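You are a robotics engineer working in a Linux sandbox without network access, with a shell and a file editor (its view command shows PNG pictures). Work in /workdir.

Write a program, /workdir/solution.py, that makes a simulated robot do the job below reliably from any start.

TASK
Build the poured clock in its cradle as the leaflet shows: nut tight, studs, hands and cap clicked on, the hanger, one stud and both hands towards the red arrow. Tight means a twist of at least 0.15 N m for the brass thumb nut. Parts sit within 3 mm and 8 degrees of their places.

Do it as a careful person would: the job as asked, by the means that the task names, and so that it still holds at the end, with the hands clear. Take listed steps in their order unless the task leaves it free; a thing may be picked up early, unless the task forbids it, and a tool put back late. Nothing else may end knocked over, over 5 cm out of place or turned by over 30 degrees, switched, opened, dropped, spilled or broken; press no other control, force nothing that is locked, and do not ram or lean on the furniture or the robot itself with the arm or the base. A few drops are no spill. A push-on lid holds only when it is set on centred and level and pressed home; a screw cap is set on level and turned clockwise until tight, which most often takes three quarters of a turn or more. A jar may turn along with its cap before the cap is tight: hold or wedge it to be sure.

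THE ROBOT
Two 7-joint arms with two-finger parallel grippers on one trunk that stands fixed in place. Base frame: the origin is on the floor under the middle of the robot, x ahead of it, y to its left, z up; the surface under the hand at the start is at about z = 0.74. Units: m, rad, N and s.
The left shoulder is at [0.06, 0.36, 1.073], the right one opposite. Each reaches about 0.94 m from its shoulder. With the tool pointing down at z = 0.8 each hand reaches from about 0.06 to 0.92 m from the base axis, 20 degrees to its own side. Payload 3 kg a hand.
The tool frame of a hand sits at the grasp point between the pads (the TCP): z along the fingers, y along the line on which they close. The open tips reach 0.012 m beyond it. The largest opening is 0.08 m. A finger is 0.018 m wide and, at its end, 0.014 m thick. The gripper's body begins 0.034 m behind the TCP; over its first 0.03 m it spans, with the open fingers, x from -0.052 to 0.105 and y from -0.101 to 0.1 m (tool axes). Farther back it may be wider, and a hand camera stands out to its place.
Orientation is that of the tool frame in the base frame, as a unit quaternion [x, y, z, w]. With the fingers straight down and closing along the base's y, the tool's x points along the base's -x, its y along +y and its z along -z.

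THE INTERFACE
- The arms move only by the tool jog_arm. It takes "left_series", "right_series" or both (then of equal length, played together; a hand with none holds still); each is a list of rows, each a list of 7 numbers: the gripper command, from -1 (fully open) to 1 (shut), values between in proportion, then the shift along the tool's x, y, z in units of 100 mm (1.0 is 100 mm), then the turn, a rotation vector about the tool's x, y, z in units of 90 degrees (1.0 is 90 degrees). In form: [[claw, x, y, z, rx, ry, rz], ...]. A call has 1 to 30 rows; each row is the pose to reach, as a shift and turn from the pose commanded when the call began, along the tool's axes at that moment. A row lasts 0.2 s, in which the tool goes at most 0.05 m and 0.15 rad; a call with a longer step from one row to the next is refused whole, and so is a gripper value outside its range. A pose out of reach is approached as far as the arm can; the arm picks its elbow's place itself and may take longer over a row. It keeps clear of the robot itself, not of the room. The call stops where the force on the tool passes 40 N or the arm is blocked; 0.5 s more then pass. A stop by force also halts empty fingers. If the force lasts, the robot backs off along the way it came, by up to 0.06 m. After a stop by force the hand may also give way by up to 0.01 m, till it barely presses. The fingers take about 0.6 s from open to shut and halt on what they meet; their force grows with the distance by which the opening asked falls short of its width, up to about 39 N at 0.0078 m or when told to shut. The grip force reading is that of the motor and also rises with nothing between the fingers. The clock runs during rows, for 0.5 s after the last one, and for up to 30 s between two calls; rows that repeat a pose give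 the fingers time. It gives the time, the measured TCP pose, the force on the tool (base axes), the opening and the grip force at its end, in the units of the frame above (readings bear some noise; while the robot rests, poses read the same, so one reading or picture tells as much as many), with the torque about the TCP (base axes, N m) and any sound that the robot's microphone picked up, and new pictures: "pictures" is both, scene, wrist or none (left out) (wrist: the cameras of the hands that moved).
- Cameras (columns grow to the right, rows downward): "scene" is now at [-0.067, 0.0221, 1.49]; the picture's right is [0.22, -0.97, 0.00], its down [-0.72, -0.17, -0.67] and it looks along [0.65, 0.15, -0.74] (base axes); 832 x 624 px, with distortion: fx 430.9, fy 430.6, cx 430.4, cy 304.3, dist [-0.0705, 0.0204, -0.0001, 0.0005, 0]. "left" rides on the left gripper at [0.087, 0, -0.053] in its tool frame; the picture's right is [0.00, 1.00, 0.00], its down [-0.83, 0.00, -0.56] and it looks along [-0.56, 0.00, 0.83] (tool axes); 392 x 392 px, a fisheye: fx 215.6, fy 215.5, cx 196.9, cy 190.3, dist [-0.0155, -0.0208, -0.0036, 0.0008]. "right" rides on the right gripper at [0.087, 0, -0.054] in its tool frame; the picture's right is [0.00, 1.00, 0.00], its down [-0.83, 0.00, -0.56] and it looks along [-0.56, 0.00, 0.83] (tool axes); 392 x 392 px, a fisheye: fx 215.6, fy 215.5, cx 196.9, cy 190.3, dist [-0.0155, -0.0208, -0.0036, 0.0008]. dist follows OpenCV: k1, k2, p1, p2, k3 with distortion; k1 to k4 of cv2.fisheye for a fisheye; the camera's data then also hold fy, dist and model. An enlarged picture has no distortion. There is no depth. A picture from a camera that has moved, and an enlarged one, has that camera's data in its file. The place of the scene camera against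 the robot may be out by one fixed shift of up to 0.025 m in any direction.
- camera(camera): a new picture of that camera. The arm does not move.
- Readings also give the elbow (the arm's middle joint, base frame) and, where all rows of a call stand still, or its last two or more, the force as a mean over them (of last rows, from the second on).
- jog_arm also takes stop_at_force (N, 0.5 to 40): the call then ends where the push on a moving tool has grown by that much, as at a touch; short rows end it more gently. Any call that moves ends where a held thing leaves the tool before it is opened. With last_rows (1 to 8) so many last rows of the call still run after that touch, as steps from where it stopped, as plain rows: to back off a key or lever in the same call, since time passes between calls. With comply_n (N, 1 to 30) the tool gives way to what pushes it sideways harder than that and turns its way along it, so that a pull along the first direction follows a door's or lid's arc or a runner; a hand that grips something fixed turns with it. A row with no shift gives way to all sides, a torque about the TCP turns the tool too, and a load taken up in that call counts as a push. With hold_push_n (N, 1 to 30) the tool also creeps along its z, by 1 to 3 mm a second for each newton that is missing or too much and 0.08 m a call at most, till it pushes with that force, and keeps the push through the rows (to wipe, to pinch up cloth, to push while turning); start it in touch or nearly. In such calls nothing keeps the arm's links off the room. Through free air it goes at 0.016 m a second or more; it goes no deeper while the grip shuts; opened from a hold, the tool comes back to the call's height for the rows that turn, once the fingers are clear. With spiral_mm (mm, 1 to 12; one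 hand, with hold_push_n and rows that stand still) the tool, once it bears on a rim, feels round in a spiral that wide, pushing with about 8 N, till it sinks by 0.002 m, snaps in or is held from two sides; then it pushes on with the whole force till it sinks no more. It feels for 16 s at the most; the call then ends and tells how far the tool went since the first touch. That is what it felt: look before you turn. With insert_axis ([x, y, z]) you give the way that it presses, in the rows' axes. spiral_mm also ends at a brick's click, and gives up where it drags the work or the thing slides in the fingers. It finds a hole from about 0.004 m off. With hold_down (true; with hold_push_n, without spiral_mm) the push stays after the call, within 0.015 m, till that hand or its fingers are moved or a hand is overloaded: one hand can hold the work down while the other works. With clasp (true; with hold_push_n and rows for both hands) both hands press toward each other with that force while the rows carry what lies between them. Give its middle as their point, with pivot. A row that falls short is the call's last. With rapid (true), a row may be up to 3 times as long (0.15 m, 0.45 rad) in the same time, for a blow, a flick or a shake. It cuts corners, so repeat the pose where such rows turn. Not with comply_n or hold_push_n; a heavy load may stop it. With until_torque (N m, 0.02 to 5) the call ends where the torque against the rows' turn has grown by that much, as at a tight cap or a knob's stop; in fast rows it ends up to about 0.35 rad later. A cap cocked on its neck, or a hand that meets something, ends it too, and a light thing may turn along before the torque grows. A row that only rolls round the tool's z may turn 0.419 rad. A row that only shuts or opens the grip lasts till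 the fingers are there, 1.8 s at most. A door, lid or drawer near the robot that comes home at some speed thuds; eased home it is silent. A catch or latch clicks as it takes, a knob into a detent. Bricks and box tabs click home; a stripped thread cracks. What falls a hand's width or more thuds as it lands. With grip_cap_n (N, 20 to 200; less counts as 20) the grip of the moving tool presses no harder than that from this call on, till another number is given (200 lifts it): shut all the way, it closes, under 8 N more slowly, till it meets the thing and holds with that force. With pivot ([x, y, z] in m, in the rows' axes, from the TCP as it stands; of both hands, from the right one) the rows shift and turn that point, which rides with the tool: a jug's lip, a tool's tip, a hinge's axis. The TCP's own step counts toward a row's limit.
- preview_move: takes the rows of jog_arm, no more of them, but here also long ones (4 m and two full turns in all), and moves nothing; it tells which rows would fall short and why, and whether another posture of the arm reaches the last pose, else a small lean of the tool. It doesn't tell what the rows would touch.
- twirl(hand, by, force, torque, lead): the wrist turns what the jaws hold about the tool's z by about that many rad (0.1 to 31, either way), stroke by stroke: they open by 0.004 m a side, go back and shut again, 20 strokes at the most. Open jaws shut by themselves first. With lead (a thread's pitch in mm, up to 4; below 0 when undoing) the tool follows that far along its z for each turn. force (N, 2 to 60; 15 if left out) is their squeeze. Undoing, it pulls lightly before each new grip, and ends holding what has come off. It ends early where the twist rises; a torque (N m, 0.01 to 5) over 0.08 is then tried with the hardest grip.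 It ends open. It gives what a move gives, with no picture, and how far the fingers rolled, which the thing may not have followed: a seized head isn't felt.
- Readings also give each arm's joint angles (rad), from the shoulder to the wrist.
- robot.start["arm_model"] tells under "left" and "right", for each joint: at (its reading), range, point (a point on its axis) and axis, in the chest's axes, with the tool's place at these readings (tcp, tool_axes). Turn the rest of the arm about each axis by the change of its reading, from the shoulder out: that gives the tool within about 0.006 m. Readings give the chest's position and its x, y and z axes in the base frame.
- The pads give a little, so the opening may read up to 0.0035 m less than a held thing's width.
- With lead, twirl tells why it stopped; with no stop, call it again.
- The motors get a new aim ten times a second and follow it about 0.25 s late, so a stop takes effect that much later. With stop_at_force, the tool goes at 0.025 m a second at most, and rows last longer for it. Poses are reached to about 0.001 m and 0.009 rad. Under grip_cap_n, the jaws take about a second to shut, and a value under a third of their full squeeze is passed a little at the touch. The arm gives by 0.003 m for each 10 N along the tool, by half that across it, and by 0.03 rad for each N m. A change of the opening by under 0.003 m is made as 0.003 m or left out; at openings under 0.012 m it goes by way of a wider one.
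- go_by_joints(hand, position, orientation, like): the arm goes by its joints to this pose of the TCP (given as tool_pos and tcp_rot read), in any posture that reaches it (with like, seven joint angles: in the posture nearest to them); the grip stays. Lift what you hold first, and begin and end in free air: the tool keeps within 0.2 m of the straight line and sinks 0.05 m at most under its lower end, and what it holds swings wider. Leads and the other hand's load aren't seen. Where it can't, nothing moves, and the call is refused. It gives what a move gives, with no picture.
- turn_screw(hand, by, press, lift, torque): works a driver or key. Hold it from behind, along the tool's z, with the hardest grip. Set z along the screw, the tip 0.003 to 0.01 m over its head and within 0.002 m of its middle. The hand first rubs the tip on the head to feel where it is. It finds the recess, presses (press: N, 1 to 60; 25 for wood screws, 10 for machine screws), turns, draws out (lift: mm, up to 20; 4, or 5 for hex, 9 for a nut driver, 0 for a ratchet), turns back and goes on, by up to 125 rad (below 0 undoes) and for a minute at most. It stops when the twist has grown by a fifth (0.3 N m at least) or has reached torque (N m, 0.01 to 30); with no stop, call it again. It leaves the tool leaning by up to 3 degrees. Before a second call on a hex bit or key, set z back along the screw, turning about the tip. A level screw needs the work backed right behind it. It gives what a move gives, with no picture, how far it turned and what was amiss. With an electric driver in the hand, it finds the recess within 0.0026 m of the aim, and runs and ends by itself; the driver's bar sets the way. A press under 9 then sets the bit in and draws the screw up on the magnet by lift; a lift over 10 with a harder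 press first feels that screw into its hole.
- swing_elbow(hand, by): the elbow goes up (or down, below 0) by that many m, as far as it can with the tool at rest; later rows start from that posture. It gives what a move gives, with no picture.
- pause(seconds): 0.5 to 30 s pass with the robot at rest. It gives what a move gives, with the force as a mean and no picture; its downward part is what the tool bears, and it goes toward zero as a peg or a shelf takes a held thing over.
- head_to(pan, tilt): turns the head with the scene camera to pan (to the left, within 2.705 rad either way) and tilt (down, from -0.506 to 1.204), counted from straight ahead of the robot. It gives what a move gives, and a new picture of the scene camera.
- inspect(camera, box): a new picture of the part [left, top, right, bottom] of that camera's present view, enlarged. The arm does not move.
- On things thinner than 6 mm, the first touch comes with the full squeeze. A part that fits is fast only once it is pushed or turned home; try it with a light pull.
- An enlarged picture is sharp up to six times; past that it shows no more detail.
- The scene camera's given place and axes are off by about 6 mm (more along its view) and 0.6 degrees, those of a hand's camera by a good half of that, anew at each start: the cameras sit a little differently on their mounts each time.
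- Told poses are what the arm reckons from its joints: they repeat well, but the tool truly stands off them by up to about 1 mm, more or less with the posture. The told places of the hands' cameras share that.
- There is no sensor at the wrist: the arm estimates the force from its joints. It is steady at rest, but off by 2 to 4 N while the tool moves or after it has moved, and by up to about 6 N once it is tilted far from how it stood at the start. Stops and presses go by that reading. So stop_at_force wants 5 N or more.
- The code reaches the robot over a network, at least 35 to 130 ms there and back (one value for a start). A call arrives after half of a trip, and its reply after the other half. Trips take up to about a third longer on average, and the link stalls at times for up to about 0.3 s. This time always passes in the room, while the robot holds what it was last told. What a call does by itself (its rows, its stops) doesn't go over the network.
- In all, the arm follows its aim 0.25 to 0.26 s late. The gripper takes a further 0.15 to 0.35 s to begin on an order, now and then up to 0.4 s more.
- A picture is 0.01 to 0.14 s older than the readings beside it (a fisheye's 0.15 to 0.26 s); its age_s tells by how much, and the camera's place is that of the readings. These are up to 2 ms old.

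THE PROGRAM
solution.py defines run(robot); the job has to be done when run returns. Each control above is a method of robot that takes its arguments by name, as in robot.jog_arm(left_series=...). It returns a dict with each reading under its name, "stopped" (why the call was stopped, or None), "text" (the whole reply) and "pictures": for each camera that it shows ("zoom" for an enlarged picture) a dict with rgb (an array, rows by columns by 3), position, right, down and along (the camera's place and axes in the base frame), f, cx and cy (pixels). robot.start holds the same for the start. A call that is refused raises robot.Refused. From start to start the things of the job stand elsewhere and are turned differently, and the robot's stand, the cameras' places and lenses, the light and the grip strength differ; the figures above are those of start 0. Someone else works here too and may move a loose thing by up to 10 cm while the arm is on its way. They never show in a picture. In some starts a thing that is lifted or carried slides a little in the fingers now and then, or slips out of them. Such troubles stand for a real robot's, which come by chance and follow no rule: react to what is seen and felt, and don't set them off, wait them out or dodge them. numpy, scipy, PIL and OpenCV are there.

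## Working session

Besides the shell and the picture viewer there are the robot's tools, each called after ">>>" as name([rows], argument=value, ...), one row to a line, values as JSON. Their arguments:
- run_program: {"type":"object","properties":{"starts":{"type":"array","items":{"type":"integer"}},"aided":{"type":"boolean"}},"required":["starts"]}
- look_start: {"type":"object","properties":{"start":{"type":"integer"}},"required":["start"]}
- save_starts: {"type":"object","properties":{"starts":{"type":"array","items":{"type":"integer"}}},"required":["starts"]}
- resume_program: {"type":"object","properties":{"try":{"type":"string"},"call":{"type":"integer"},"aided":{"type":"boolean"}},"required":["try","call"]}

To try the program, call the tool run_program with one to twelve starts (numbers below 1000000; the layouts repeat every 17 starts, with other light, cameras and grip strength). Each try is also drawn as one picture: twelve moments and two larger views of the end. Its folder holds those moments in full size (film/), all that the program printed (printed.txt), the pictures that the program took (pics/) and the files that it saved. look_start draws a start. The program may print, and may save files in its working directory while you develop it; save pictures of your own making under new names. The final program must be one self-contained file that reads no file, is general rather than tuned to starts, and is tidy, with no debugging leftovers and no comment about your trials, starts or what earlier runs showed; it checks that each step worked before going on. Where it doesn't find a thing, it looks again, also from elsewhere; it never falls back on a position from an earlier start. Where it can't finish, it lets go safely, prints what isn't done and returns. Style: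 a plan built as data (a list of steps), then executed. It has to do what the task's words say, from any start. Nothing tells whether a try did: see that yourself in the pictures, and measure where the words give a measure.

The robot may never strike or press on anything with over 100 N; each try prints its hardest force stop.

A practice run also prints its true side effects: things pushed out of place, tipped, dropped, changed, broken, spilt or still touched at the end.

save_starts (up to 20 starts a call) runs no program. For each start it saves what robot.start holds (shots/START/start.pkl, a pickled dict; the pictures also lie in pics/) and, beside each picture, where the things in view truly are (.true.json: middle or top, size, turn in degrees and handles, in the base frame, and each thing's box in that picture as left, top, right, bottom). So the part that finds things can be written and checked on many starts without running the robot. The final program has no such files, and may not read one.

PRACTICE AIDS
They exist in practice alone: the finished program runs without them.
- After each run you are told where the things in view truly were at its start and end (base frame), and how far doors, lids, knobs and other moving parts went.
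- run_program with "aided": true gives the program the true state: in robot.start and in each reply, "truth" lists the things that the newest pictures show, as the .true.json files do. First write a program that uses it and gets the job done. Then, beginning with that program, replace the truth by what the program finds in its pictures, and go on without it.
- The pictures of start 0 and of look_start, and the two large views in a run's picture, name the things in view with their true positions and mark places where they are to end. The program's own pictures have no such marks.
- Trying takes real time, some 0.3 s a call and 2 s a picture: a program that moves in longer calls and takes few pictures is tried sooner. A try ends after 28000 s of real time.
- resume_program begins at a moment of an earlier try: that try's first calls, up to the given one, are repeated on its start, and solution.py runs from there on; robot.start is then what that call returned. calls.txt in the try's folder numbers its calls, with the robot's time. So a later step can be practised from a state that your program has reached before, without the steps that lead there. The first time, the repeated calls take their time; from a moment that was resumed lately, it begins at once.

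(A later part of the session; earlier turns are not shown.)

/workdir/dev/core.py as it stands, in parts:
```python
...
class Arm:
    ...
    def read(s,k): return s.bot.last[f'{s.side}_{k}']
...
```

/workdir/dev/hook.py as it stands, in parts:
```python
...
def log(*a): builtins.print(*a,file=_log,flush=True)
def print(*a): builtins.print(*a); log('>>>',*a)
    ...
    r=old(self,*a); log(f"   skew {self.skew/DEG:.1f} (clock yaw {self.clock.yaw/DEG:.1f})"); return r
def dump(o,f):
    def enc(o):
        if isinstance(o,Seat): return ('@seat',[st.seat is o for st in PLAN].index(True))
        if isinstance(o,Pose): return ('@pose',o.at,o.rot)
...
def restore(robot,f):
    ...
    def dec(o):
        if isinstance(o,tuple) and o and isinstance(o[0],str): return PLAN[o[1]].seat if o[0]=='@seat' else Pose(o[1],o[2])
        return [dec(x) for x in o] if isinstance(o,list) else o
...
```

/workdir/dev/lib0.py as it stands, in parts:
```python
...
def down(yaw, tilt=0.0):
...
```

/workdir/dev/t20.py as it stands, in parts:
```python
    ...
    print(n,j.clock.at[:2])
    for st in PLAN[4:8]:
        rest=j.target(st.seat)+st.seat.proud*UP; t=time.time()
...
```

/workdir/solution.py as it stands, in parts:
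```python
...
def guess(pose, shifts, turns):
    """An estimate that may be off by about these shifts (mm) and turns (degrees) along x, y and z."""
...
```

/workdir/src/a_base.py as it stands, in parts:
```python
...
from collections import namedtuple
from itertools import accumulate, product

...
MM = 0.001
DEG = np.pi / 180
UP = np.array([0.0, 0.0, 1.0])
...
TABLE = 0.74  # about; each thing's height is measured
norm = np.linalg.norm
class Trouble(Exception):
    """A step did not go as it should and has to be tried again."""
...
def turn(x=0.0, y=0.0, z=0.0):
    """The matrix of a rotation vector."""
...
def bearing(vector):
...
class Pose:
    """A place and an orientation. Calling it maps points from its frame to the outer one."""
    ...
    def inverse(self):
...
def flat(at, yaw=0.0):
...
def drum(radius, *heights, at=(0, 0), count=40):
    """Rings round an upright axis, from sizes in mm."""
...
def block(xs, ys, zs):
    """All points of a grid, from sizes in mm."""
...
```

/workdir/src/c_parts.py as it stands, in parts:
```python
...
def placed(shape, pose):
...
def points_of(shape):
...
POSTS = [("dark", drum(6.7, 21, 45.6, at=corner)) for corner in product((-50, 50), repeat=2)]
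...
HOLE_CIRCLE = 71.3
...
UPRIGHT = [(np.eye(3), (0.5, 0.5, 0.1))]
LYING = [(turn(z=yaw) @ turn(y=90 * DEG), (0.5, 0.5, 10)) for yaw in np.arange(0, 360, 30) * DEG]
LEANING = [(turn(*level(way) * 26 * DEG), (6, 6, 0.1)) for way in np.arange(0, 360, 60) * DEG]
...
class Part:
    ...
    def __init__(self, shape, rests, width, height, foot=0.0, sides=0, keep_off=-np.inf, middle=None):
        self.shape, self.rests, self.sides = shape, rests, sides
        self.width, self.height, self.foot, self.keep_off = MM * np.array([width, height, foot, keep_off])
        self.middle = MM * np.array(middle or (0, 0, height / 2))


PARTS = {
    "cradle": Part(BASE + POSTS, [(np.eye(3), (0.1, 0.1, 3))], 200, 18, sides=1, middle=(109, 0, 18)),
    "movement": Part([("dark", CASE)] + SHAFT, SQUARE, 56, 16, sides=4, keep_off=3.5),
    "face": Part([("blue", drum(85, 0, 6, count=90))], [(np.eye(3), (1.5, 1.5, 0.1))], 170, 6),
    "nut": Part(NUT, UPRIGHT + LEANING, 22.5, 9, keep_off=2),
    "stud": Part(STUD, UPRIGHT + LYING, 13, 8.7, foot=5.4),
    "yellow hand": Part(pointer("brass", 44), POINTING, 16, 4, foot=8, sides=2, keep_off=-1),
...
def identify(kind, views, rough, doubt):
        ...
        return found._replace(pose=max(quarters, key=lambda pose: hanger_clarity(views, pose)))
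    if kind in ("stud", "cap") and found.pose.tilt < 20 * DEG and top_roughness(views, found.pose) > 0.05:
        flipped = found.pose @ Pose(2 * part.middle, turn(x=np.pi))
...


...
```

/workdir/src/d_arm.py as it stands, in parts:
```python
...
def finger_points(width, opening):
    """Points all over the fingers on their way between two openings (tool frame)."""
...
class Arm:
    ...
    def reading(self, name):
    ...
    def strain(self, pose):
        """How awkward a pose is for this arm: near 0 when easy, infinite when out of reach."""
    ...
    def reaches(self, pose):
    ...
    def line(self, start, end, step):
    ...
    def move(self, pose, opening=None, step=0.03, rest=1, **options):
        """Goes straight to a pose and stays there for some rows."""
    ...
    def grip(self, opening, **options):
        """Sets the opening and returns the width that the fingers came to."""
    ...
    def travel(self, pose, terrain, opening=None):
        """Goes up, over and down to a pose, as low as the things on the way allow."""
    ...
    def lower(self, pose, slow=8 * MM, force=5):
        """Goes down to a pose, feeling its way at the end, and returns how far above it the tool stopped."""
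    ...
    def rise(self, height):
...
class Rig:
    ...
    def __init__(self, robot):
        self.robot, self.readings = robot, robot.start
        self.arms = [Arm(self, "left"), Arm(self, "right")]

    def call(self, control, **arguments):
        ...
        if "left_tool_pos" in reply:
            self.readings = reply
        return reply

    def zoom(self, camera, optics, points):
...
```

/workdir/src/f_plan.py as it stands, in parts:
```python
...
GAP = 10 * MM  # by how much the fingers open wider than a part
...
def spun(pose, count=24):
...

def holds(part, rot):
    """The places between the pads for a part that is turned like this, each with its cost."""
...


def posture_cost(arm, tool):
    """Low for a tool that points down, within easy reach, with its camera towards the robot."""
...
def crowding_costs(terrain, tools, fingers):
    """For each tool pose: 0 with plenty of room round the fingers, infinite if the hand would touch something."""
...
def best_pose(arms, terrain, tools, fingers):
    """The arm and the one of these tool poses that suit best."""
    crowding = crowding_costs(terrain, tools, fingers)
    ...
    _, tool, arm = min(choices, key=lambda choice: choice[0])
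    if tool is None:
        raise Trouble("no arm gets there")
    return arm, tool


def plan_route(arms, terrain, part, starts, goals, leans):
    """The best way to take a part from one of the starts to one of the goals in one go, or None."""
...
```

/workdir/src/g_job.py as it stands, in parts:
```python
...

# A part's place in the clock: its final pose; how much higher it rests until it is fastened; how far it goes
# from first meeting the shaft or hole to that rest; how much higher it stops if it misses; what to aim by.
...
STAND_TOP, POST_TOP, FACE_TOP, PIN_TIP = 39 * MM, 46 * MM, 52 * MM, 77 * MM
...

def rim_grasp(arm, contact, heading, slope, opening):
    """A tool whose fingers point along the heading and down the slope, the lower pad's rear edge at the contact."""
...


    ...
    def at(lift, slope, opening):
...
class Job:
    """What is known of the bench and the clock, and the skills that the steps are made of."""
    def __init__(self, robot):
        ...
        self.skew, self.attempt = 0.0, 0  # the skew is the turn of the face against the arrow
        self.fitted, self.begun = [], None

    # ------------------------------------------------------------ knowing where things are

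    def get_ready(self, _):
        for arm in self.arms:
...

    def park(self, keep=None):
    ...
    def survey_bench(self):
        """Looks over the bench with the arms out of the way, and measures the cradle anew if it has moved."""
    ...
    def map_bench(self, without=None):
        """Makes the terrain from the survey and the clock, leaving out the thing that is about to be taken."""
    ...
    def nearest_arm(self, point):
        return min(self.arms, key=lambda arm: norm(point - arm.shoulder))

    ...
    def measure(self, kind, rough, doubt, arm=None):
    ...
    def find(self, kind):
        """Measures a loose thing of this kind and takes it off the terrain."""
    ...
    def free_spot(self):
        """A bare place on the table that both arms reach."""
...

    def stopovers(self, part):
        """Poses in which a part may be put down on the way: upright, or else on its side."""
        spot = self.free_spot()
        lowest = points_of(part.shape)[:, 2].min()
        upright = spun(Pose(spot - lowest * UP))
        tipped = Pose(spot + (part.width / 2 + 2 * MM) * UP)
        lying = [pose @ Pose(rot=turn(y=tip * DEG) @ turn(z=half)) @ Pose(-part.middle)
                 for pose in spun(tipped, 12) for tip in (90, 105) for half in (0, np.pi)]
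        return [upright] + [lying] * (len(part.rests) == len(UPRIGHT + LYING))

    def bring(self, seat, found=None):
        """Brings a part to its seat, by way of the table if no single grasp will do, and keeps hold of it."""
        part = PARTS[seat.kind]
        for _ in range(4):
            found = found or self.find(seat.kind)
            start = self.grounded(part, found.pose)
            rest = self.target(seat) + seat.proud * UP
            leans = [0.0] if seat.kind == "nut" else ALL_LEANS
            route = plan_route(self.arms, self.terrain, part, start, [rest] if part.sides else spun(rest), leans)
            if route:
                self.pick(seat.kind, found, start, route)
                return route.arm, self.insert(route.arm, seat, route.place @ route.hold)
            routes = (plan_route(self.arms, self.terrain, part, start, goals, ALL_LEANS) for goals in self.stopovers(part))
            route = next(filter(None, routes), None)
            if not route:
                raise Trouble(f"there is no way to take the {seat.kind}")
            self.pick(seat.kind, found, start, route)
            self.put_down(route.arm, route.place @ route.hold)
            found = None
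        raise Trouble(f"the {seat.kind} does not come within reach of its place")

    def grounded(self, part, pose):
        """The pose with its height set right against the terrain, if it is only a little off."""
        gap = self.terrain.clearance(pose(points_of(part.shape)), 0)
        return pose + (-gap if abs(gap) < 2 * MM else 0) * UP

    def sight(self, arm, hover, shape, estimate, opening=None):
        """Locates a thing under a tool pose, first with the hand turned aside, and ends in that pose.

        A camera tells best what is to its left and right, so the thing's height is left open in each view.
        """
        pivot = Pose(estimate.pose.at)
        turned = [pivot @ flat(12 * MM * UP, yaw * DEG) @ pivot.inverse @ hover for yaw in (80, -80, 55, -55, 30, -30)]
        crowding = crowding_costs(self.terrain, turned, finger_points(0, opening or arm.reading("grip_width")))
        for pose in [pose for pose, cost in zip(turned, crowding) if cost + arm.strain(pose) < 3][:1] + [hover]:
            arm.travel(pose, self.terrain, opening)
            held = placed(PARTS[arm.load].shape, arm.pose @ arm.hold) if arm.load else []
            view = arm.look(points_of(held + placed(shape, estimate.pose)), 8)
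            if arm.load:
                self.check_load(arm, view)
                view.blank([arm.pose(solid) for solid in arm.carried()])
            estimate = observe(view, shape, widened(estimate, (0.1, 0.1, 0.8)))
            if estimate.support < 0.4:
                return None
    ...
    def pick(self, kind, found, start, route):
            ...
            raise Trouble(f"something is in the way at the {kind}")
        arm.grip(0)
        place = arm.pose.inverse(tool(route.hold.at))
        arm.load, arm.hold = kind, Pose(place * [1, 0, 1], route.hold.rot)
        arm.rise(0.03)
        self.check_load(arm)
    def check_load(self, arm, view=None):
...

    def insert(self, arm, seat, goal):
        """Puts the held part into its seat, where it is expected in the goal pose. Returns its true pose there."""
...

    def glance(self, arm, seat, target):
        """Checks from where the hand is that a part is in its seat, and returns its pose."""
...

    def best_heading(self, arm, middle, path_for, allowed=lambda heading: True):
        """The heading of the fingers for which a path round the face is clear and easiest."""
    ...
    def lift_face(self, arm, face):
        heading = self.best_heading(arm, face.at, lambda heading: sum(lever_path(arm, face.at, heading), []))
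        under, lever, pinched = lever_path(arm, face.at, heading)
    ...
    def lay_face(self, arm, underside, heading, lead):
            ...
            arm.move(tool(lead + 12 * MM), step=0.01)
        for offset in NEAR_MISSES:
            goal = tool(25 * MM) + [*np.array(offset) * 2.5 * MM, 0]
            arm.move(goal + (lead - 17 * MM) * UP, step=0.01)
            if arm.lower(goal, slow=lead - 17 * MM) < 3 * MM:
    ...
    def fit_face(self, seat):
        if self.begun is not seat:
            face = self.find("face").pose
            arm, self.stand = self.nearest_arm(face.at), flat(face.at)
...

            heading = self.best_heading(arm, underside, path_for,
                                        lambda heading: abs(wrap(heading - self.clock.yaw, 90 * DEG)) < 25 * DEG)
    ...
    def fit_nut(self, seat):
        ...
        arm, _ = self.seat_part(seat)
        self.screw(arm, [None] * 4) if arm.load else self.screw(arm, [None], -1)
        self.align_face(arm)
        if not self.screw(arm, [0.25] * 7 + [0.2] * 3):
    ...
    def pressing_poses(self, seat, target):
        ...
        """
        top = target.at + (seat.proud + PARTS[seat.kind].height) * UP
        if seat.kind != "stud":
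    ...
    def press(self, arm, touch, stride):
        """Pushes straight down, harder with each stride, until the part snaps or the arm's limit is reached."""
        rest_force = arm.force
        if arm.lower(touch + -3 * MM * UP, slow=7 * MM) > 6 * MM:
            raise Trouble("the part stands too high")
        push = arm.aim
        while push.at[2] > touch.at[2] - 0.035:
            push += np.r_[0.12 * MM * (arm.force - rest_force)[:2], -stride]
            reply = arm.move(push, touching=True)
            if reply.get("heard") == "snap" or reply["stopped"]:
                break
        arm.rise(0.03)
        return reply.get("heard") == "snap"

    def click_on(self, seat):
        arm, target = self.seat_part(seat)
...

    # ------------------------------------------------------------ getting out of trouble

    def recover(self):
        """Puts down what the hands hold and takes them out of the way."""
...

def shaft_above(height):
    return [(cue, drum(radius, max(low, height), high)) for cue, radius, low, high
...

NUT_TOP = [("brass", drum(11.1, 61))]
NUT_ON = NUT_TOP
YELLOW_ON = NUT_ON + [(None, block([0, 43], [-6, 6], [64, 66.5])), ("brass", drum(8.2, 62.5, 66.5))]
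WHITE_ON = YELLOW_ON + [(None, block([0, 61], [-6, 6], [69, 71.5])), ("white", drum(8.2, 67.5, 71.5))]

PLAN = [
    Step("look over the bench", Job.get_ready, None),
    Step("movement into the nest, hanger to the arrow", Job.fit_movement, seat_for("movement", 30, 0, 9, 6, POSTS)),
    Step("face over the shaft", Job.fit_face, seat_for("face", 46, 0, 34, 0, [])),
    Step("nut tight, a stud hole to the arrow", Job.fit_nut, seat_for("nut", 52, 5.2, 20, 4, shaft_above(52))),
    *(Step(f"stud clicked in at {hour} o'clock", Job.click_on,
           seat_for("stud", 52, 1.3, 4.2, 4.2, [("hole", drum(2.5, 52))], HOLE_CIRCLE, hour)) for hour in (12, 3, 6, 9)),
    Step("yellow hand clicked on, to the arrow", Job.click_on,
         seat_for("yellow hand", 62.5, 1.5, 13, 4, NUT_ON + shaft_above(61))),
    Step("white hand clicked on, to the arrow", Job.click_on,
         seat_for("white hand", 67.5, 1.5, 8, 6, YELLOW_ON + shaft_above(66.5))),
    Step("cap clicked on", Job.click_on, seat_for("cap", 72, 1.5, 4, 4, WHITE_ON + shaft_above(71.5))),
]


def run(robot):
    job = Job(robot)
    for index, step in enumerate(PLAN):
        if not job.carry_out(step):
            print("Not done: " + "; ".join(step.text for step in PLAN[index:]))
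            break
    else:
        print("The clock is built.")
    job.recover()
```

```bash
cd /workdir; python3 - <<'E'
s=open('src/g_job.py').read()
def between(a,b,new):
    global s
    i=s.index(a); j=s.index(b,i); s=s[:i]+new+s[j:]
between("# A part's place in the clock","def rim_grasp",'''POST_TOP, FACE_TOP, PIN_TIP = 46 * MM, 52 * MM, 77 * MM
ALL_LEANS = np.arange(-180, 180, 5) * DEG
NEAR_MISSES = sorted(block(range(-3, 4), range(-2, 3), [0]) * 1.1, key=lambda miss: norm(miss * [1, 1.3, 0]))[:19]
PLAY = 1.5 * DEG  # the movement turns this far in its nest when the nut is tightened
ATTEMPTS = 7

Step = namedtuple("Step", "text action seats")


class Seat:
    """A part's place in the clock, from sizes in mm above the table.

    Until it is fastened the part rests proud of it. It comes down by the lead from where it first meets the shaft
    or the hole, and stays higher by the miss if it is not in line. The camera aims by the landmark.
    """

    def __init__(self, kind, height, proud, lead, miss, landmark, radius=0.0, hour=0):
        self.kind, self.part = kind, PARTS[kind]
        self.pose = flat((0, 0, 0), -hour * 30 * DEG) @ Pose([radius * MM, 0, height * MM])
        self.proud, self.lead, self.miss = MM * np.array([proud, lead, miss])
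        self.landmark = placed(landmark, Pose(-height * MM * UP))


''')
s=s.replace('''        self.fitted, self.begun = [], None
''','''        self.fitted, self.begun, self.setbacks = [], None, 0  # setbacks: since the held part was taken
''').replace("def get_ready(self, _):","def get_ready(self):")
s=s.replace('''        return min(self.arms, key=lambda arm: norm(point - arm.shoulder))''','''        return min((arm for arm in self.arms if not arm.load), key=lambda arm: norm(point - arm.shoulder))''')
between("    def stopovers(self, part):","    def grounded",'''    def stopovers(self, part):
        """The poses in which a part may be put down on the way: upright ones, and ones on its side."""
        spot = self.free_spot()
        upright = spun(Pose(spot - points_of(part.shape)[:, 2].min() * UP))
        lying = [pose @ Pose(rot=turn(y=90 * DEG) @ turn(z=half)) @ Pose(-part.middle)
                 for pose in spun(Pose(spot + part.width / 2 * UP)) for half in (0, np.pi)]
        return upright, lying if part.rolls else []

    def detours(self, part, start, goals):
        """Sets of poses on the table that take a part nearer to the goals, the most useful first."""
        upright, lying = self.stopovers(part)
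        middle = Pose(upright[0](part.middle))
        if start.tilt < 60 * DEG:
            yield upright
        onward = plan_route(self.arms, self.terrain, part, lying, goals, ALL_LEANS)
        if onward:
            pose = onward.pick @ onward.hold
            yield [pose @ Pose(part.middle, turn(y=tip * DEG) @ turn(z=half)) @ Pose(-part.middle) + 2 * MM * UP
                   for tip in (0, 15, -15) for half in (0, np.pi)]
        yield [pose @ Pose(rot=start.rot) @ Pose(-part.middle) for pose in spun(middle)]

    def rests(self, seat):
        return alike(seat.part, self.target(seat) + seat.proud * UP)

    def take(self, seats, found):
        """Takes a part so that it can go into one of the seats, by way of the table if need be. Returns the arm."""
        kind, part = seats[0].kind, seats[0].part
        for _ in range(4):
            found = found or self.find(kind)
            start = self.grounded(part, found.pose)

            def first_route(choices, leans=ALL_LEANS):
                routes = (plan_route(self.arms, self.terrain, part, alike(part, start), goals, leans) for goals in choices)
                return next(filter(None, routes), None)

            direct = first_route(map(self.rests, seats), [0.0] if kind == "nut" else ALL_LEANS)
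            route = direct or first_route(self.detours(part, start, sum(map(self.rests, seats), [])))
            if not route:
                raise Trouble(f"there is no way to take the {kind}")
            self.pick(kind, found, start, route)
            if direct:
                return route.arm
            self.put_down(route.arm, route.place @ route.hold)
            found = None
        raise Trouble(f"the {kind} does not come within reach of its place")

''')
between("        pivot = Pose(estimate.pose.at)\n","            arm.travel(pose, self.terrain, opening)",'''        pivot = Pose(estimate.pose.at)
        turned = [pivot @ flat(12 * MM * UP, yaw * DEG) @ pivot.inverse @ hover for yaw in (80, -80, 55, -55, 30, -30)]
        crowding = crowding_costs(self.terrain, turned, finger_points(0, opening or arm.reading("grip_width")))
        aside = (pose for pose, cost in zip(turned, crowding) if cost + arm.strain(pose) < 3 and arm.reaches(pose))
        from_above = hover.rot[2, 0] > np.sin(40 * DEG)
        for pose in [*islice(aside, 0 if from_above else 1), hover]:
''')
s=s.replace('''        arm.grip(0)
        place = arm.pose.inverse(tool(route.hold.at))
        arm.load, arm.hold = kind, Pose(place * [1, 0, 1], route.hold.rot)
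''','''        if abs(arm.grip(0) + MM - part.width) > 2.5 * MM:
            raise Trouble(f"the fingers do not close on the {kind}")
        place = arm.pose.inverse(tool(route.hold.at))
        arm.load, arm.hold, self.setbacks = kind, Pose(place * [1, 0, 1], route.hold.rot), 0
''')
between("    def insert(self, arm, seat, goal):","    def glance",'''    def insert(self, arm, seats):
        """Puts the held part into the first of the seats that it gets to. Returns its final pose there."""
        fingers = finger_points(seats[0].part.width, seats[0].part.width + GAP)
        for seat in seats:
            tools = [rest @ arm.hold.inverse + 2 * MM * UP for rest in self.rests(seat)]
            _, tool = best_pose([arm], self.terrain, tools, fingers)
            if tool:
                break
        else:
            raise Trouble(f"the {arm.load} cannot be put in as it is held")
        frame, goal = self.target(seat), tool @ arm.hold + -2 * MM * UP
        hover = tool + ((seat.lead + 4 * MM) * UP - 15 * MM * tool.rot[:, 2] * [1, 1, 0])
        mark = self.sight(arm, hover, seat.landmark, guess(frame, (2.5, 2.5, 0.5), (0.1, 0.1, 1.5)))
        if not mark:
            raise Trouble(f"the place of the {seat.kind} is not where it was")
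        mark = flat([*mark.at[:2], frame.at[2]], mark.yaw if seat.kind == "movement" else frame.yaw)
        tool = mark @ frame.inverse @ goal @ arm.hold.inverse
        self.begun = seat
        for offset in NEAR_MISSES:
            aimed = tool + turn(z=bearing(tool.rot[:, 1]) - 90 * DEG) @ offset
            arm.move(aimed + (seat.lead + 2 * MM) * UP, step=4 * MM)
            if arm.lower(aimed + -1.5 * MM * UP, slow=seat.lead + 3.5 * MM) - 1.5 * MM < seat.miss / 2:
                return mark
            arm.rise(4 * MM)
            self.check_load(arm)
        raise Trouble(f"the {seat.kind} does not go into its place")

    def seat_part(self, *seats):
        """Sees to it that a part rests in a seat, the farthest one if it can. Returns the arm and the final pose."""
        seats = sorted(seats, key=lambda seat: -self.target(seat).at[0])
        arm, found = next((arm for arm in self.arms if arm.load), None), None
        if arm or self.begun:
            self.survey_bench()
        if self.begun and not arm:
            target = self.target(self.begun)
            with suppress(Trouble):
                found = self.measure(self.begun.kind, target + self.begun.proud * UP, 3)
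                if self.is_seated(self.begun, found.pose, target):
                    return self.nearest_arm(target.at), Pose([*found.pose.at[:2], target.at[2]], target.rot)
                self.map_bench(without=(self.begun.kind, found.pose))
        self.begun = None
        arm = arm or self.take(seats, found)
        return arm, self.insert(arm, seats)

    def is_seated(self, seat, pose, target):
        offset = target.inverse @ pose
        return (norm(offset.at[:2]) < 4.5 * MM and -2.5 * MM < offset.at[2] < seat.proud + 2 * MM
                and offset.tilt < 7 * DEG and (not seat.part.sides or abs(offset.yaw) < 5 * DEG))

''')
s=s.replace('''        part = PARTS[seat.kind]
        shape = [(None''','''        part = seat.part
        shape = [(None''').replace("PARTS[seat.kind].height","seat.part.height")
s=s.replace("        if self.begun is not seat:\n","        if not self.begun:\n")
s=s.replace('''        self.screw(arm, [None] * 4) if arm.load else self.screw(arm, [None], -1)
''','''        if arm.load:
            self.screw(arm, [None] * 4)
        else:
            self.screw(arm, [None], way=-1)
''')
between("    def click_on(self, seat):","    # ------------------------------------------------------------ getting out",'''    def click_on(self, *seats):
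        snaps = self.rig.snaps
        arm, target = self.seat_part(*seats)
        if arm.load:
            self.let_go(arm)
        poses, opening = self.pressing_poses(self.begun, target)
        arm, touch = best_pose(self.arms, self.terrain, poses, finger_points(opening, opening) - [0, 0, 0.01])
        if not touch:
            raise Trouble(f"no finger gets onto the {self.begun.kind}")
        self.park(keep=arm)
        for stride in (2.5 * MM, 6 * MM):
            arm.travel(touch + 0.03 * UP, self.terrain, max(opening, 0.03))
            seen = self.glance(arm, self.begun, target)
            if self.rig.snaps == snaps:
                arm.grip(opening)
                self.press(arm, touch + (seen.at - target.at) * [1, 1, 0], stride)
            if self.rig.snaps > snaps:
                return
        raise Trouble(f"the {self.begun.kind} does not click")

''')
s=s.replace('''        rest_force = arm.force
''','''        rest_force, snaps = arm.force, self.rig.snaps
''').replace('''        while push.at[2] > touch.at[2] - 0.035:
            push += np.r_[0.12 * MM * (arm.force - rest_force)[:2], -stride]
            reply = arm.move(push, touching=True)
            if reply.get("heard") == "snap" or reply["stopped"]:
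                break
        arm.rise(0.03)
        return reply.get("heard") == "snap"
''','''        while self.rig.snaps == snaps and push.at[2] > touch.at[2] - 0.035:
            push += np.r_[0.12 * MM * (arm.force - rest_force)[:2], -stride]
            if arm.move(push, touching=True)["stopped"]:
                break
        arm.rise(0.03)
''')
between("    def recover(self):","def shaft_above",'''    def set_aside(self, arm):
        """Puts down what a hand holds, in the pose that is easiest."""
        if arm.load == "face":
            self.lay_face(arm, self.stand.at, np.sign(arm.shoulder[1]) * -70 * DEG, 25 * MM)
            return
        upright, lying = self.stopovers(PARTS[arm.load])
        tools = [goal @ arm.hold.inverse for goal in upright + lying]
        tool = min(tools, key=lambda tool: posture_cost(arm, tool))
        arm.travel(tool + 0.02 * UP, self.terrain)
        arm.lower(tool + -MM * UP, slow=0.02)
        self.let_go(arm)

    def recover(self, for_good=False):
        """Takes the hands out of the way. A held part gets a second chance and is then put down."""
        for arm in self.arms:
            if arm.load and arm.reading("grip_width") < 2 * MM:
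                arm.load = None
            if arm.load:
                arm.rise(0.03)
                self.setbacks += 1
                if for_good or self.setbacks > 1 or arm.load == "face":
                    self.set_aside(arm)
            elif arm.aim.at[2] < TABLE + 0.1:
                self.let_go(arm)
        self.park()

    def carry_out(self, step):
        """Tells whether a step could be done, in several attempts if need be."""
        self.begun = None
        for self.attempt in range(ATTEMPTS):
            try:
                if self.attempt:
                    self.recover()
                step.action(self, *(seat for seat in step.seats if seat not in self.fitted))
            except Trouble as trouble:
                print(f"{step.text}: {trouble}")
            else:
                self.fitted += [self.begun] if self.begun else []
                return True
        return False


''')
i=s.index("NUT_TOP = ")
s=s[:i]+'''NUT_TOP = [("brass", drum(11.1, 61))]
YELLOW_ON = placed(PARTS["yellow hand"].shape, Pose(63.2 * MM * UP))
WHITE_ON = placed(PARTS["white hand"].shape, Pose(69 * MM * UP))
STUD_HOLES = [Seat("stud", 52, 1.3, 4.2, 4.2, [("hole", drum(2.5, 52))], HOLE_CIRCLE, hour) for hour in (12, 3, 6, 9)]

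PLAN = [
    Step("look over the bench", Job.get_ready, []),
    Step("movement into the nest, hanger to the arrow", Job.fit_movement, [Seat("movement", 30, 0, 9, 6, POSTS)]),
    Step("face over the shaft", Job.fit_face, [Seat("face", 46, 0, 34, 0, [])]),
    Step("nut tight, a stud hole to the arrow", Job.fit_nut, [Seat("nut", 52, 5.2, 20, 4, shaft_above(52))]),
    *(Step(f"{nth} stud clicked in", Job.click_on, STUD_HOLES) for nth in ("first", "second", "third", "fourth")),
    Step("yellow hand clicked on, to the arrow", Job.click_on,
         [Seat("yellow hand", 63.2, 1.5, 12.5, 4, NUT_TOP + shaft_above(61))]),
    Step("white hand clicked on, to the arrow", Job.click_on,
         [Seat("white hand", 69, 1.5, 6.5, 6, NUT_TOP + YELLOW_ON + shaft_above(67.2))]),
    Step("cap clicked on", Job.click_on, [Seat("cap", 73, 1.5, 3.5, 2.6, WHITE_ON + shaft_above(73))]),
]


def run(robot):
    job = Job(robot)
    for index, step in enumerate(PLAN):
        if not job.carry_out(step):
            print("Not done: " + "; ".join(step.text for step in PLAN[index:]))
            break
    else:
        print("The clock is built.")
    with suppress(Trouble):
        job.recover(for_good=True)
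'''
s=s.replace("def best_heading(self, arm, middle, path_for,","def best_heading(self, arm, path_for,").replace("self.best_heading(arm, face.at, lambda","self.best_heading(arm, lambda").replace("self.best_heading(arm, underside, path_for,","self.best_heading(arm, path_for,")
s=s.replace('''        for offset in NEAR_MISSES:
            goal = tool(25 * MM) + [*np.array(offset) * 2.5 * MM, 0]
''','''        for offset in NEAR_MISSES:
            goal = tool(25 * MM) + 2 * offset
''')
open('src/g_job.py','w').write(s)

s=open('src/f_plan.py').read()
s=s.replace('''def holds(part, rot):''','''def alike(part, pose):
    """The poses in which a part is the same as in this one."""
    return [pose] if part.sides else spun(pose)


def holds(part, rot):''')
s=s.replace('''    """The arm and the one of these tool poses that suit best."""''','''    """The arm and the one of these tool poses that suit best. The pose is None if no arm gets to any."""''').replace('''    if tool is None:
        raise Trouble("no arm gets there")
''','')
open('src/f_plan.py','w').write(s)
s=open('src/c_parts.py').read()
s=s.replace('''        self.shape, self.rests, self.sides = shape, rests, sides
''','''        self.shape, self.rests, self.sides, self.rolls = shape, rests, sides, rests is UPRIGHT_OR_LYING
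''').replace("UPRIGHT + LYING","UPRIGHT_OR_LYING").replace('''LYING = [(turn(z=yaw) @ turn(y=90 * DEG), (0.5, 0.5, 10)) for yaw in np.arange(0, 360, 30) * DEG]''','''UPRIGHT_OR_LYING = UPRIGHT + [(turn(z=yaw) @ turn(y=90 * DEG), (0.5, 0.5, 10)) for yaw in np.arange(0, 360, 30) * DEG]''').replace('if kind in ("stud", "cap") and found','if part.rolls and found')
open('src/c_parts.py','w').write(s)
s=open('src/a_base.py').read()
s=s.replace("from itertools import accumulate, product","from contextlib import suppress\nfrom itertools import accumulate, islice, product")
open('src/a_base.py','w').write(s)
s=open('src/d_arm.py').read()
s=s.replace("self.robot, self.readings = robot, robot.start","self.robot, self.readings, self.snaps = robot, robot.start, 0").replace('''            self.readings = reply
''','''            self.readings = reply
        self.snaps += "snap" in str(reply.get("heard"))
''')
open('src/d_arm.py','w').write(s)
s=open('dev/hook.py').read()
s=s.replace("[st.seat is o for st in PLAN].index(True)","SEATS.index(o)").replace("PLAN[o[1]].seat if","SEATS[o[1]] if").replace("def dump(o,f):","SEATS=[None]+[st.seats[0] for st in PLAN[1:4]]+STUD_HOLES+[st.seats[0] for st in PLAN[8:]]\ndef dump(o,f):")
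open('dev/hook.py','w').write(s)
E
sed -i 's/for st in PLAN\[4:8\]/for seat in STUD_HOLES/; s/st\.seat/seat/g' dev/t20.py; dev/mk 10 3; python3 -m pyflakes solution.py 2>&1 | head
```

```text
python3.13: No module named pyflakes
```

>>> run_program(starts=[1,2], aided=true)

```text
start 1: the program ran to its end; ended at 1035 s after 434 calls; force stops 0; side effects: none; picture: runs/035_start1/film.png
truly, at the start (base frame, m): clock cradle middle [0.645, 0.154, 0.763], turned -64.0 degrees; black clock movement middle [0.381, 0.334, 0.764], turned 19.0 degrees; poured clock face middle [0.728, 0.45, 0.782], turned -90.0 degrees; brass thumb nut middle [0.571, -0.244, 0.753], turned 12.0 degrees; brass hour stud middle [0.72, -0.219, 0.756], turned -16.0 degrees; brass hour stud middle [0.697, -0.051, 0.756], turned 0.0 degrees; brass hour stud middle [0.617, -0.249, 0.756], turned 145.0 degrees; brass hour stud middle [0.74, -0.298, 0.746], turned 28.0 degrees; short yellow hand middle [0.634, -0.081, 0.759], turned -92.0 degrees; long white hand middle [0.641, -0.142, 0.759], turned -92.0 degrees; red centre cap middle [0.842, -0.233, 0.744], turned 88.0 degrees; clock hand board middle [0.669, -0.148, 0.749], turned -92.0 degrees; clock face board middle [0.678, 0.45, 0.759], turned -90.0 degrees
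truly, at the end (base frame, m): clock cradle middle [0.645, 0.154, 0.763], turned -64.0 degrees; black clock movement middle [0.64, 0.151, 0.794], turned -64.0 degrees; poured clock face middle [0.631, 0.147, 0.789], turned -68.0 degrees; brass thumb nut middle [0.632, 0.147, 0.796], turned 22.0 degrees; brass hour stud middle [0.605, 0.213, 0.794], turned 23.0 degrees; brass hour stud middle [0.658, 0.081, 0.794], turned 5.0 degrees; brass hour stud middle [0.697, 0.173, 0.794], turned 168.0 degrees; brass hour stud middle [0.565, 0.121, 0.794], turned -158.0 degrees; short yellow hand middle [0.433, 0.013, 0.742], turned -45.0 degrees; long white hand middle [0.641, -0.142, 0.759], turned -92.0 degrees; red centre cap middle [0.842, -0.233, 0.744], turned 88.0 degrees; clock face board middle [0.678, 0.45, 0.759], turned -90.0 degrees
fourth stud clicked in: the stud is not where it was seen
fourth stud clicked in: the stud is not where it was seen
yellow hand clicked on, to the arrow: the right arm fell short
yellow hand clicked on, to the arrow: the right arm fell short
yellow hand clicked on, to the arrow: the right arm fell short
Not done: yellow hand clicked on, to the arrow; white hand clicked on, to the arrow; cap clicked on

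start 2: the program ran to its end; ended at 735 s after 274 calls; force stops 0; side effects: none; picture: runs/035_start2/film.png
truly, at the start (base frame, m): clock cradle middle [0.724, 0.07, 0.763], turned -105.0 degrees; black clock movement middle [0.605, 0.279, 0.773], turned 65.0 degrees; poured clock face middle [0.76, 0.345, 0.782], turned -85.0 degrees; brass thumb nut middle [0.632, -0.375, 0.75], turned -14.0 degrees; brass hour stud middle [0.741, -0.201, 0.756], turned 4.0 degrees; brass hour stud middle [0.803, -0.28, 0.756], turned -124.0 degrees; brass hour stud middle [0.815, -0.148, 0.756], turned -149.0 degrees; brass hour stud middle [0.874, -0.356, 0.747], turned -89.0 degrees; short yellow hand middle [0.675, -0.188, 0.759], turned -86.0 degrees; long white hand middle [0.689, -0.248, 0.759], turned -86.0 degrees; red centre cap middle [0.806, -0.34, 0.753], turned -164.0 degrees; clock hand board middle [0.718, -0.25, 0.749], turned -86.0 degrees; clock face board middle [0.71, 0.341, 0.759], turned -85.0 degrees
truly, at the end (base frame, m): clock cradle middle [0.724, 0.07, 0.763], turned -105.0 degrees; black clock movement middle [0.718, 0.072, 0.794], turned -105.0 degrees; poured clock face middle [0.709, 0.074, 0.789], turned -102.0 degrees; brass thumb nut middle [0.709, 0.075, 0.796], turned -92.0 degrees; brass hour stud middle [0.778, 0.059, 0.794], turned 22.0 degrees; brass hour stud middle [0.38, -0.023, 0.747], turned 132.0 degrees; brass hour stud middle [0.46, 0.001, 0.747], turned -59.0 degrees; brass hour stud middle [0.874, -0.356, 0.747], turned -89.0 degrees; short yellow hand middle [0.675, -0.188, 0.759], turned -86.0 degrees; long white hand middle [0.689, -0.247, 0.759], turned -86.0 degrees; red centre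 cap middle [0.806, -0.34, 0.753], turned -164.0 degrees; clock hand board middle [0.718, -0.25, 0.749], turned -86.0 degrees
second stud clicked in: the stud has shifted in the fingers
second stud clicked in: the stud has shifted in the fingers
second stud clicked in: the stud has shifted in the fingers
Not done: second stud clicked in; third stud clicked in; fourth stud clicked in; yellow hand clicked on, to the arrow; white hand clicked on, to the arrow; cap clicked on
```

```bash
cd /workdir; cat > dev/lg <<'E'
#!/bin/bash
# lg RUN [FIRSTSTEP [LASTSTEP]] : compact log
d=$(ls -d /workdir/runs/*$1* | tail -1)
sed -n "/=== step ${2:-[0-9]*} /,/=== step $((${3:-98}+1)) /p" $d/log.txt | grep -v "travel<\|rise<\|grip<\|let_go<${X:+\|$X}" | sed 's/stopped in row [0-9]* ([a-z]* hand): the force on the tool changed.*/TOUCH/; s/  */ /g; s/\[ /[/g; s/-0\b/0/g; s/\. /,/g; s/\.\]/]/g; s/identify<measure/ident/; s/check_load/load/; s/ tilt / t/; s/ yaw / y/' | cut -c1-${W:-150}
E
X="press<\|lower<" dev/lg 035_start1 7; X="press<\|lower<" dev/lg 035_start2 5
```

```text
=== step 7 at call 311 real 784s: fourth stud clicked in
 survey fac:[638 148] nut:[789 130] stu:[624 144],[695 174],[736 -296],[759 107],[654 80] yel:[619 -82] whi:[619 -142] cap:[843 -232]
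 obs72 ident s0.17 [760.8 107.1 757,] y-161.7 t90.0 d[1.6 0.2 11.6] || stud[697, 173, 794]y-101t0 stud[658, 81, 794]y96t0
>>> fourth stud clicked in: the stud is not where it was seen
 survey fac:[638 148] nut:[789 131] stu:[624 144],[695 174],[736 -296],[759 106],[654 80] yel:[619 -82] whi:[619 -142] cap:[843 -232]
 obs74 ident s0.20 [780.5 114.7 742.7] y-15.8 t90.1 d[21.4 8.8 -2.7] || stud[697, 173, 794]y-101t0 stud[658, 81, 794]y96t0
>>> fourth stud clicked in: the stud is not where it was seen
 survey fac:[638 148] nut:[790 129] stu:[624 144],[736 -296],[695 174],[759 107],[654 80] yel:[619 -82] whi:[619 -142] cap:[843 -232]
 obs76 ident s0.83 [741.2 -300.4 746.1] y-46.6 t90.2 d[5,-4.8 0.7] || stud[740, -298, 746]y118t90 cap[842, -233, 744]y178t0
 route 1.9s right cost 6.72 mid [-4,0,11] pick [735.9 -289.8 755.4] hd -63 ln -20 rl 0 place [558.9 123.4 806.3] hd 158 ln 70 rl 0
 obs78 sight<pick s0.74 [741.6 -300.1 746.1] y-59.1 t90.6 d[0.4 0.3 0.1] || stud[740, -298, 746]y118t90 cap[842, -233, 744]y178t0
 obs79 sight<pick s0.71 [740.9 -299.9 746.7] y-59.3 t90.7 d[0.7 0.3 0.6] || stud[740, -298, 746]y118t90 cap[842, -233, 744]y178t0
 obs80 load<sight s0.75 [-8,0.4 12.7] y-180.0 t108.2 d[0,0.4 0.1]
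 obs81 sight<insert s0.74 [565.5 119.7 793.2] y-156.9 t0.0 d[-1.7 0.3 0.1] || stud[554, 125, 807]y-67t0 face[631, 147, 789]y22t0
355 855s insert<seat_part r [557.3 123.8 812.6] hd 158 ln 72 rl 0 F[2,-2,-3] w11.2 
 obs82 glance<click_on s0.59 [565.5 121.8 794,] y-156.9 t0.2 d[0,2.1 0.3] || stud[566, 120, 795]y-68t0 nut[632, 147, 796]y112t0
=== step 8 at call 371 real 889s: yellow hand clicked on, to the arrow
 survey fac:[638 148] nut:[787 131] stu:[623 145],[695 173],[758 105],[653 80] yel:[618 -81] whi:[618 -141] cap:[842 -231]
 obs83 ident s0.94 [616,-80.6 757.3] y-2.3 t0.1 d[-1.8 0.2 0.3] || yellow[634, -81, 759]y-2t0 white[641, -142, 759]y-2t0
 route 0.2s right cost 1.33 mid [0,0,10] pick [616,-80.6 769.3] hd -2 ln 0 rl 0 place [632.8 148,817.8] hd 26 ln 0 rl 0
 obs85 sight<pick s0.90 [615.7 -81,757.6] y-2.3 t1.0 d[0.3 0.4 0.3] || yellow[634, -81, 759]y-2t0 white[641, -142, 759]y-2t0
 obs86 sight<pick s0.77 [615.8 -80.5 756.7] y-2.4 t1.1 d[0.1 0.5 0.9] || yellow[634, -81, 759]y-2t0 white[641, -142, 759]y-2t0
>>> yellow hand clicked on, to the arrow: the right arm fell short
 survey fac:[637 148] nut:[788 130] stu:[623 144],[694 173],[757 105],[652 80] whi:[617 -141] cap:[842 -231]
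>>> yellow hand clicked on, to the arrow: the right arm fell short
 survey fac:[637 148] nut:[789 129] stu:[623 145],[694 173],[652 80],[757 106] yel:[417 1] whi:[617 -141],[270 640] cap:[842 -231]
 obs87 ident s0.94 [420.2 1.2 741.2] y44.2 t0.9 d[2.9 0.2 -6.8] || yellow[433, 12, 742]y44t0 stud[565, 121, 794]y-68t0
 route 0.3s right cost 1.83 mid [0,0,11] pick [420.4 1.4 753.1] hd 44 ln 1 rl 0 place [632.8 148,818.8] hd 26 ln 0 rl 0
 obs89 sight<pick s0.87 [420.5 0.9 740.9] y44.4 t1.0 d[0.3 -2.1 0.3] || yellow[433, 12, 742]y44t0 stud[565, 121, 794]y-68t0
 obs90 sight<pick s0.90 [419.8 0.3 740.4] y44.2 t1.2 d[0.7 0.6 0.5] || yellow[433, 12, 742]y44t0 stud[565, 121, 794]y-68t0
>>> yellow hand clicked on, to the arrow: the right arm fell short
>>> Not done: yellow hand clicked on, to the arrow; white hand clicked on, to the arrow; cap clicked on
=== end at call 434 real 1004s
=== step 5 at call 184 real 557s: second stud clicked in
 survey fac:[716 73] stu:[835 136],[813 -149],[799 -279],[702 73],[776 58],[873 -356],[856 112] yel:[661 -190] whi:[667 -250] cap:[807 -340]
 obs46 ident s0.89 [814,-147.8 755,] y0.0 t0.1 d[0.7 1,0.6] || stud[815, -148, 756]y-59t0 stud[803, -280, 756]y-34t180
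 route 0.5s right cost 1.42 mid [2,0,11] pick [812.7 -146.5 769.8] hd -45 ln -20 rl 0 place [721.6 142,809.1] hd 33 ln -20 rl 0
 obs48 sight<pick s0.70 [813.9 -148.6 755.2] y0.0 t0.2 d[0.2 0.8 0.3] || stud[815, -148, 756]y-59t0 stud[803, -280, 756]y-34t180
 obs49 sight<pick s0.62 [815,-147.7 754.6] y0.0 t0.3 d[1.2 0.9 0.6] || stud[815, -148, 756]y-59t0 stud[803, -280, 756]y-34t180
 obs50 load<sight s0.46 [3.5 0.1 15.6] y180.0 t159.2 d[0,0.1 0.1]
 obs51 load<sight s0.53 [1,0.1 18.8] y180.0 t148.0 d[-2.5 0.1 3.3]
>>> second stud clicked in: the stud has shifted in the fingers
 survey fac:[716 73] stu:[835 137],[798 -279],[702 73],[776 58],[873 -356] yel:[661 -190] whi:[667 -250] cap:[807 -340]
 obs52 load<sight s0.51 [3.6 0.2 14.8] y-180.0 t165.3 d[0.1 0.2 0.7]
 obs53 load<sight s0.54 [0.9 0.1 18.9] y180.0 t148.2 d[-2.7 0.1 3.5]
>>> second stud clicked in: the stud has shifted in the fingers
 survey fac:[716 73] stu:[835 137],[798 -279],[702 73],[776 58],[873 -356],[460 -1] yel:[661 -190] whi:[667 -250] cap:[806 -340]
 obs54 ident s0.81 [803.3 -280,750.2] y0.0 t0.0 d[5.8 -1,-4.2] || stud[803, -280, 756]y-34t180 cap[806, -340, 753]y-74t0
 obs56 ident s0.84 [803.3 -280,758.2] y0.0 t180.0 d[0,0,0.7] || stud[803, -280, 756]y-34t180 cap[806, -340, 753]y-74t0
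 route 0.2s none
 route 0.2s none
 route 0.2s none
 route 9.3s right cost 6.43 mid [-4,0,11] pick [453.5 -123.8 755.5] hd 30 ln -20 rl 0 place [632.1 94,805.6] hd 138 ln 70 rl 0
 route 1.0s right cost 4.57 mid [2,0,12] pick [799.2 -281.1 764.7] hd 15 ln -30 rl 0 place [468.6 -115.1 755.6] hd 30 ln 45 rl 0
 obs58 sight<pick s0.79 [803.3 -282.5 758.6] y0.0 t179.8 d[0.1 -2.5 0.3] || stud[803, -280, 756]y-34t180 cap[806, -340, 753]y-74t0
 obs59 sight<pick s0.68 [803,-280.2 757.8] y0.0 t179.6 d[0.3 2.3 0.8] || stud[803, -280, 756]y-34t180 cap[806, -340, 753]y-74t0
 obs60 load<put_down s0.81 [0.6 0.2 7.6] y0.0 t28.1 d[0.1 0.2 0.3]
 survey fac:[716 73] stu:[834 137],[701 73],[776 58],[872 -355],[460 -2],[461 -120],[858 120] yel:[660 -190] whi:[667 -250] cap:[806 -340]
 obs61 ident s0.88 [465.4 -117,746.4] y-156.1 t90.0 d[3.9 2.9 1,] || stud[464, -118, 747]y29t90 stud[460, 1, 747]y31t0
 route 3.1s left cost 7.16 mid [-4,0,11] pick [455,-122.8 755.4] hd 29 ln -20 rl 0 place [725.1 151.8 805.6] hd 78 ln 70 rl 0
 obs63 sight<pick s0.76 [465.3 -116.7 745.9] y28.7 t90.3 d[0.1 0.3 0.5] || stud[464, -118, 747]y29t90 stud[460, 1, 747]y31t0
 obs64 sight<pick s0.73 [465.1 -117.3 746.5] y29.1 t90.4 d[0.3 0.6 0.6] || stud[464, -118, 747]y29t90 stud[460, 1, 747]y31t0
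 obs65 load<sight s0.43 [-7.9 0.3 11.6] y180.0 t108.5 d[0,0.3 0.4]
 obs66 load<sight s0.45 [-7.6 0.3 11.2] y180.0 t107.1 d[0.3 0.3 0.8]
>>> second stud clicked in: the stud has shifted in the fingers
>>> Not done: second stud clicked in; third stud clicked in; fourth stud clicked in; yellow hand clicked on, to the arrow; white hand clicked on, to t
=== end at call 274 real 754s
```

```bash
cd /workdir; sed -n '/=== step 8/,$p' runs/035_start1/log.txt | sed -n 14,32p | cut -c1-150; dev/ob 035_start2 "[48,49,50,51,52,53,60,63,64,65,66]" 4 450
```

```text
385 917s travel<sight r [615.9 -80.8 794.5] hd -3 ln -0 rl 0 F[-0. -2. -1.] w36.0  
   obs86 sight<pick s0.77 [615.8 -80.5 756.7] yaw -2.4 tilt 1.1 d[ 0.1  0.5 -0.9] || yellow[634, -81, 759]y-2t0 white[641, -142, 759]y-2t0
387 918s grip<pick r [616.  -80.8 794.1] hd -3 ln -0 rl 0 F[-0. -2. -1.] w25.9  
388 919s lower<pick r [616.  -80.3 776.5] hd -3 ln -0 rl 0 F[ 0. -2. -1.] w25.9  
389 921s lower<pick r [615.7 -80.6 768.6] hd -3 ln -0 rl 0 F[-1. -0. -2.] w25.9  
390 922s grip<pick r [615.8 -80.6 768.6] hd -2 ln -0 rl 0 F[-0. -1. -2.] w14.8  
391 924s rise<pick r [616.2 -80.4 797.9] hd -2 ln -0 rl 0 F[-1. -4. -3.] w14.8  
392 926s travel<sight r [635.2  39.3 844. ] hd 56 ln 0 rl 0 F[-0. -1. -1.] w14.8  
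>>> yellow hand clicked on, to the arrow: the right arm fell short
393 928s rise<recover r [635.2  40.1 874.7] hd 57 ln -0 rl 0 F[ 1. -3. -2.] w14.8  
394 934s travel<park r [ 423.3 -464.9  986.8] hd -3 ln 0 rl 0 F[-2. -3. -2.] w14.8  
395 937s travel<park r [ 339.1 -499.5 1009.7] hd -15 ln -0 rl -0 F[-1. -2. -1.] w14.8  
   survey fac:[637 148] nut:[788 130] stu:[623 144],[694 173],[757 105],[652 80] whi:[617 -141] cap:[842 -231]
398 944s travel<sight r [652.1 -94.8 890. ] hd 75 ln 0 rl -0 F[-2. -3. -2.] w14.8  
399 946s travel<sight r [653.4  28.6 868.2] hd 91 ln -0 rl 0 F[-1. -0. -2.] w14.8  
>>> yellow hand clicked on, to the arrow: the right arm fell short
400 948s rise<recover r [653.   28.8 898.9] hd 91 ln -0 rl 0 F[-2. -1. -0.] w14.8  
401 952s travel<set_aside r [420.5  -0.5 770.7] hd 45 ln 0 rl 0 F[-2. -3. -1.] w14.8  
402 955s lower<set_aside r [419.9  -0.3 752.2] hd 45 ln -0 rl 0 F[-0. -2.  2.] w14.8  
```

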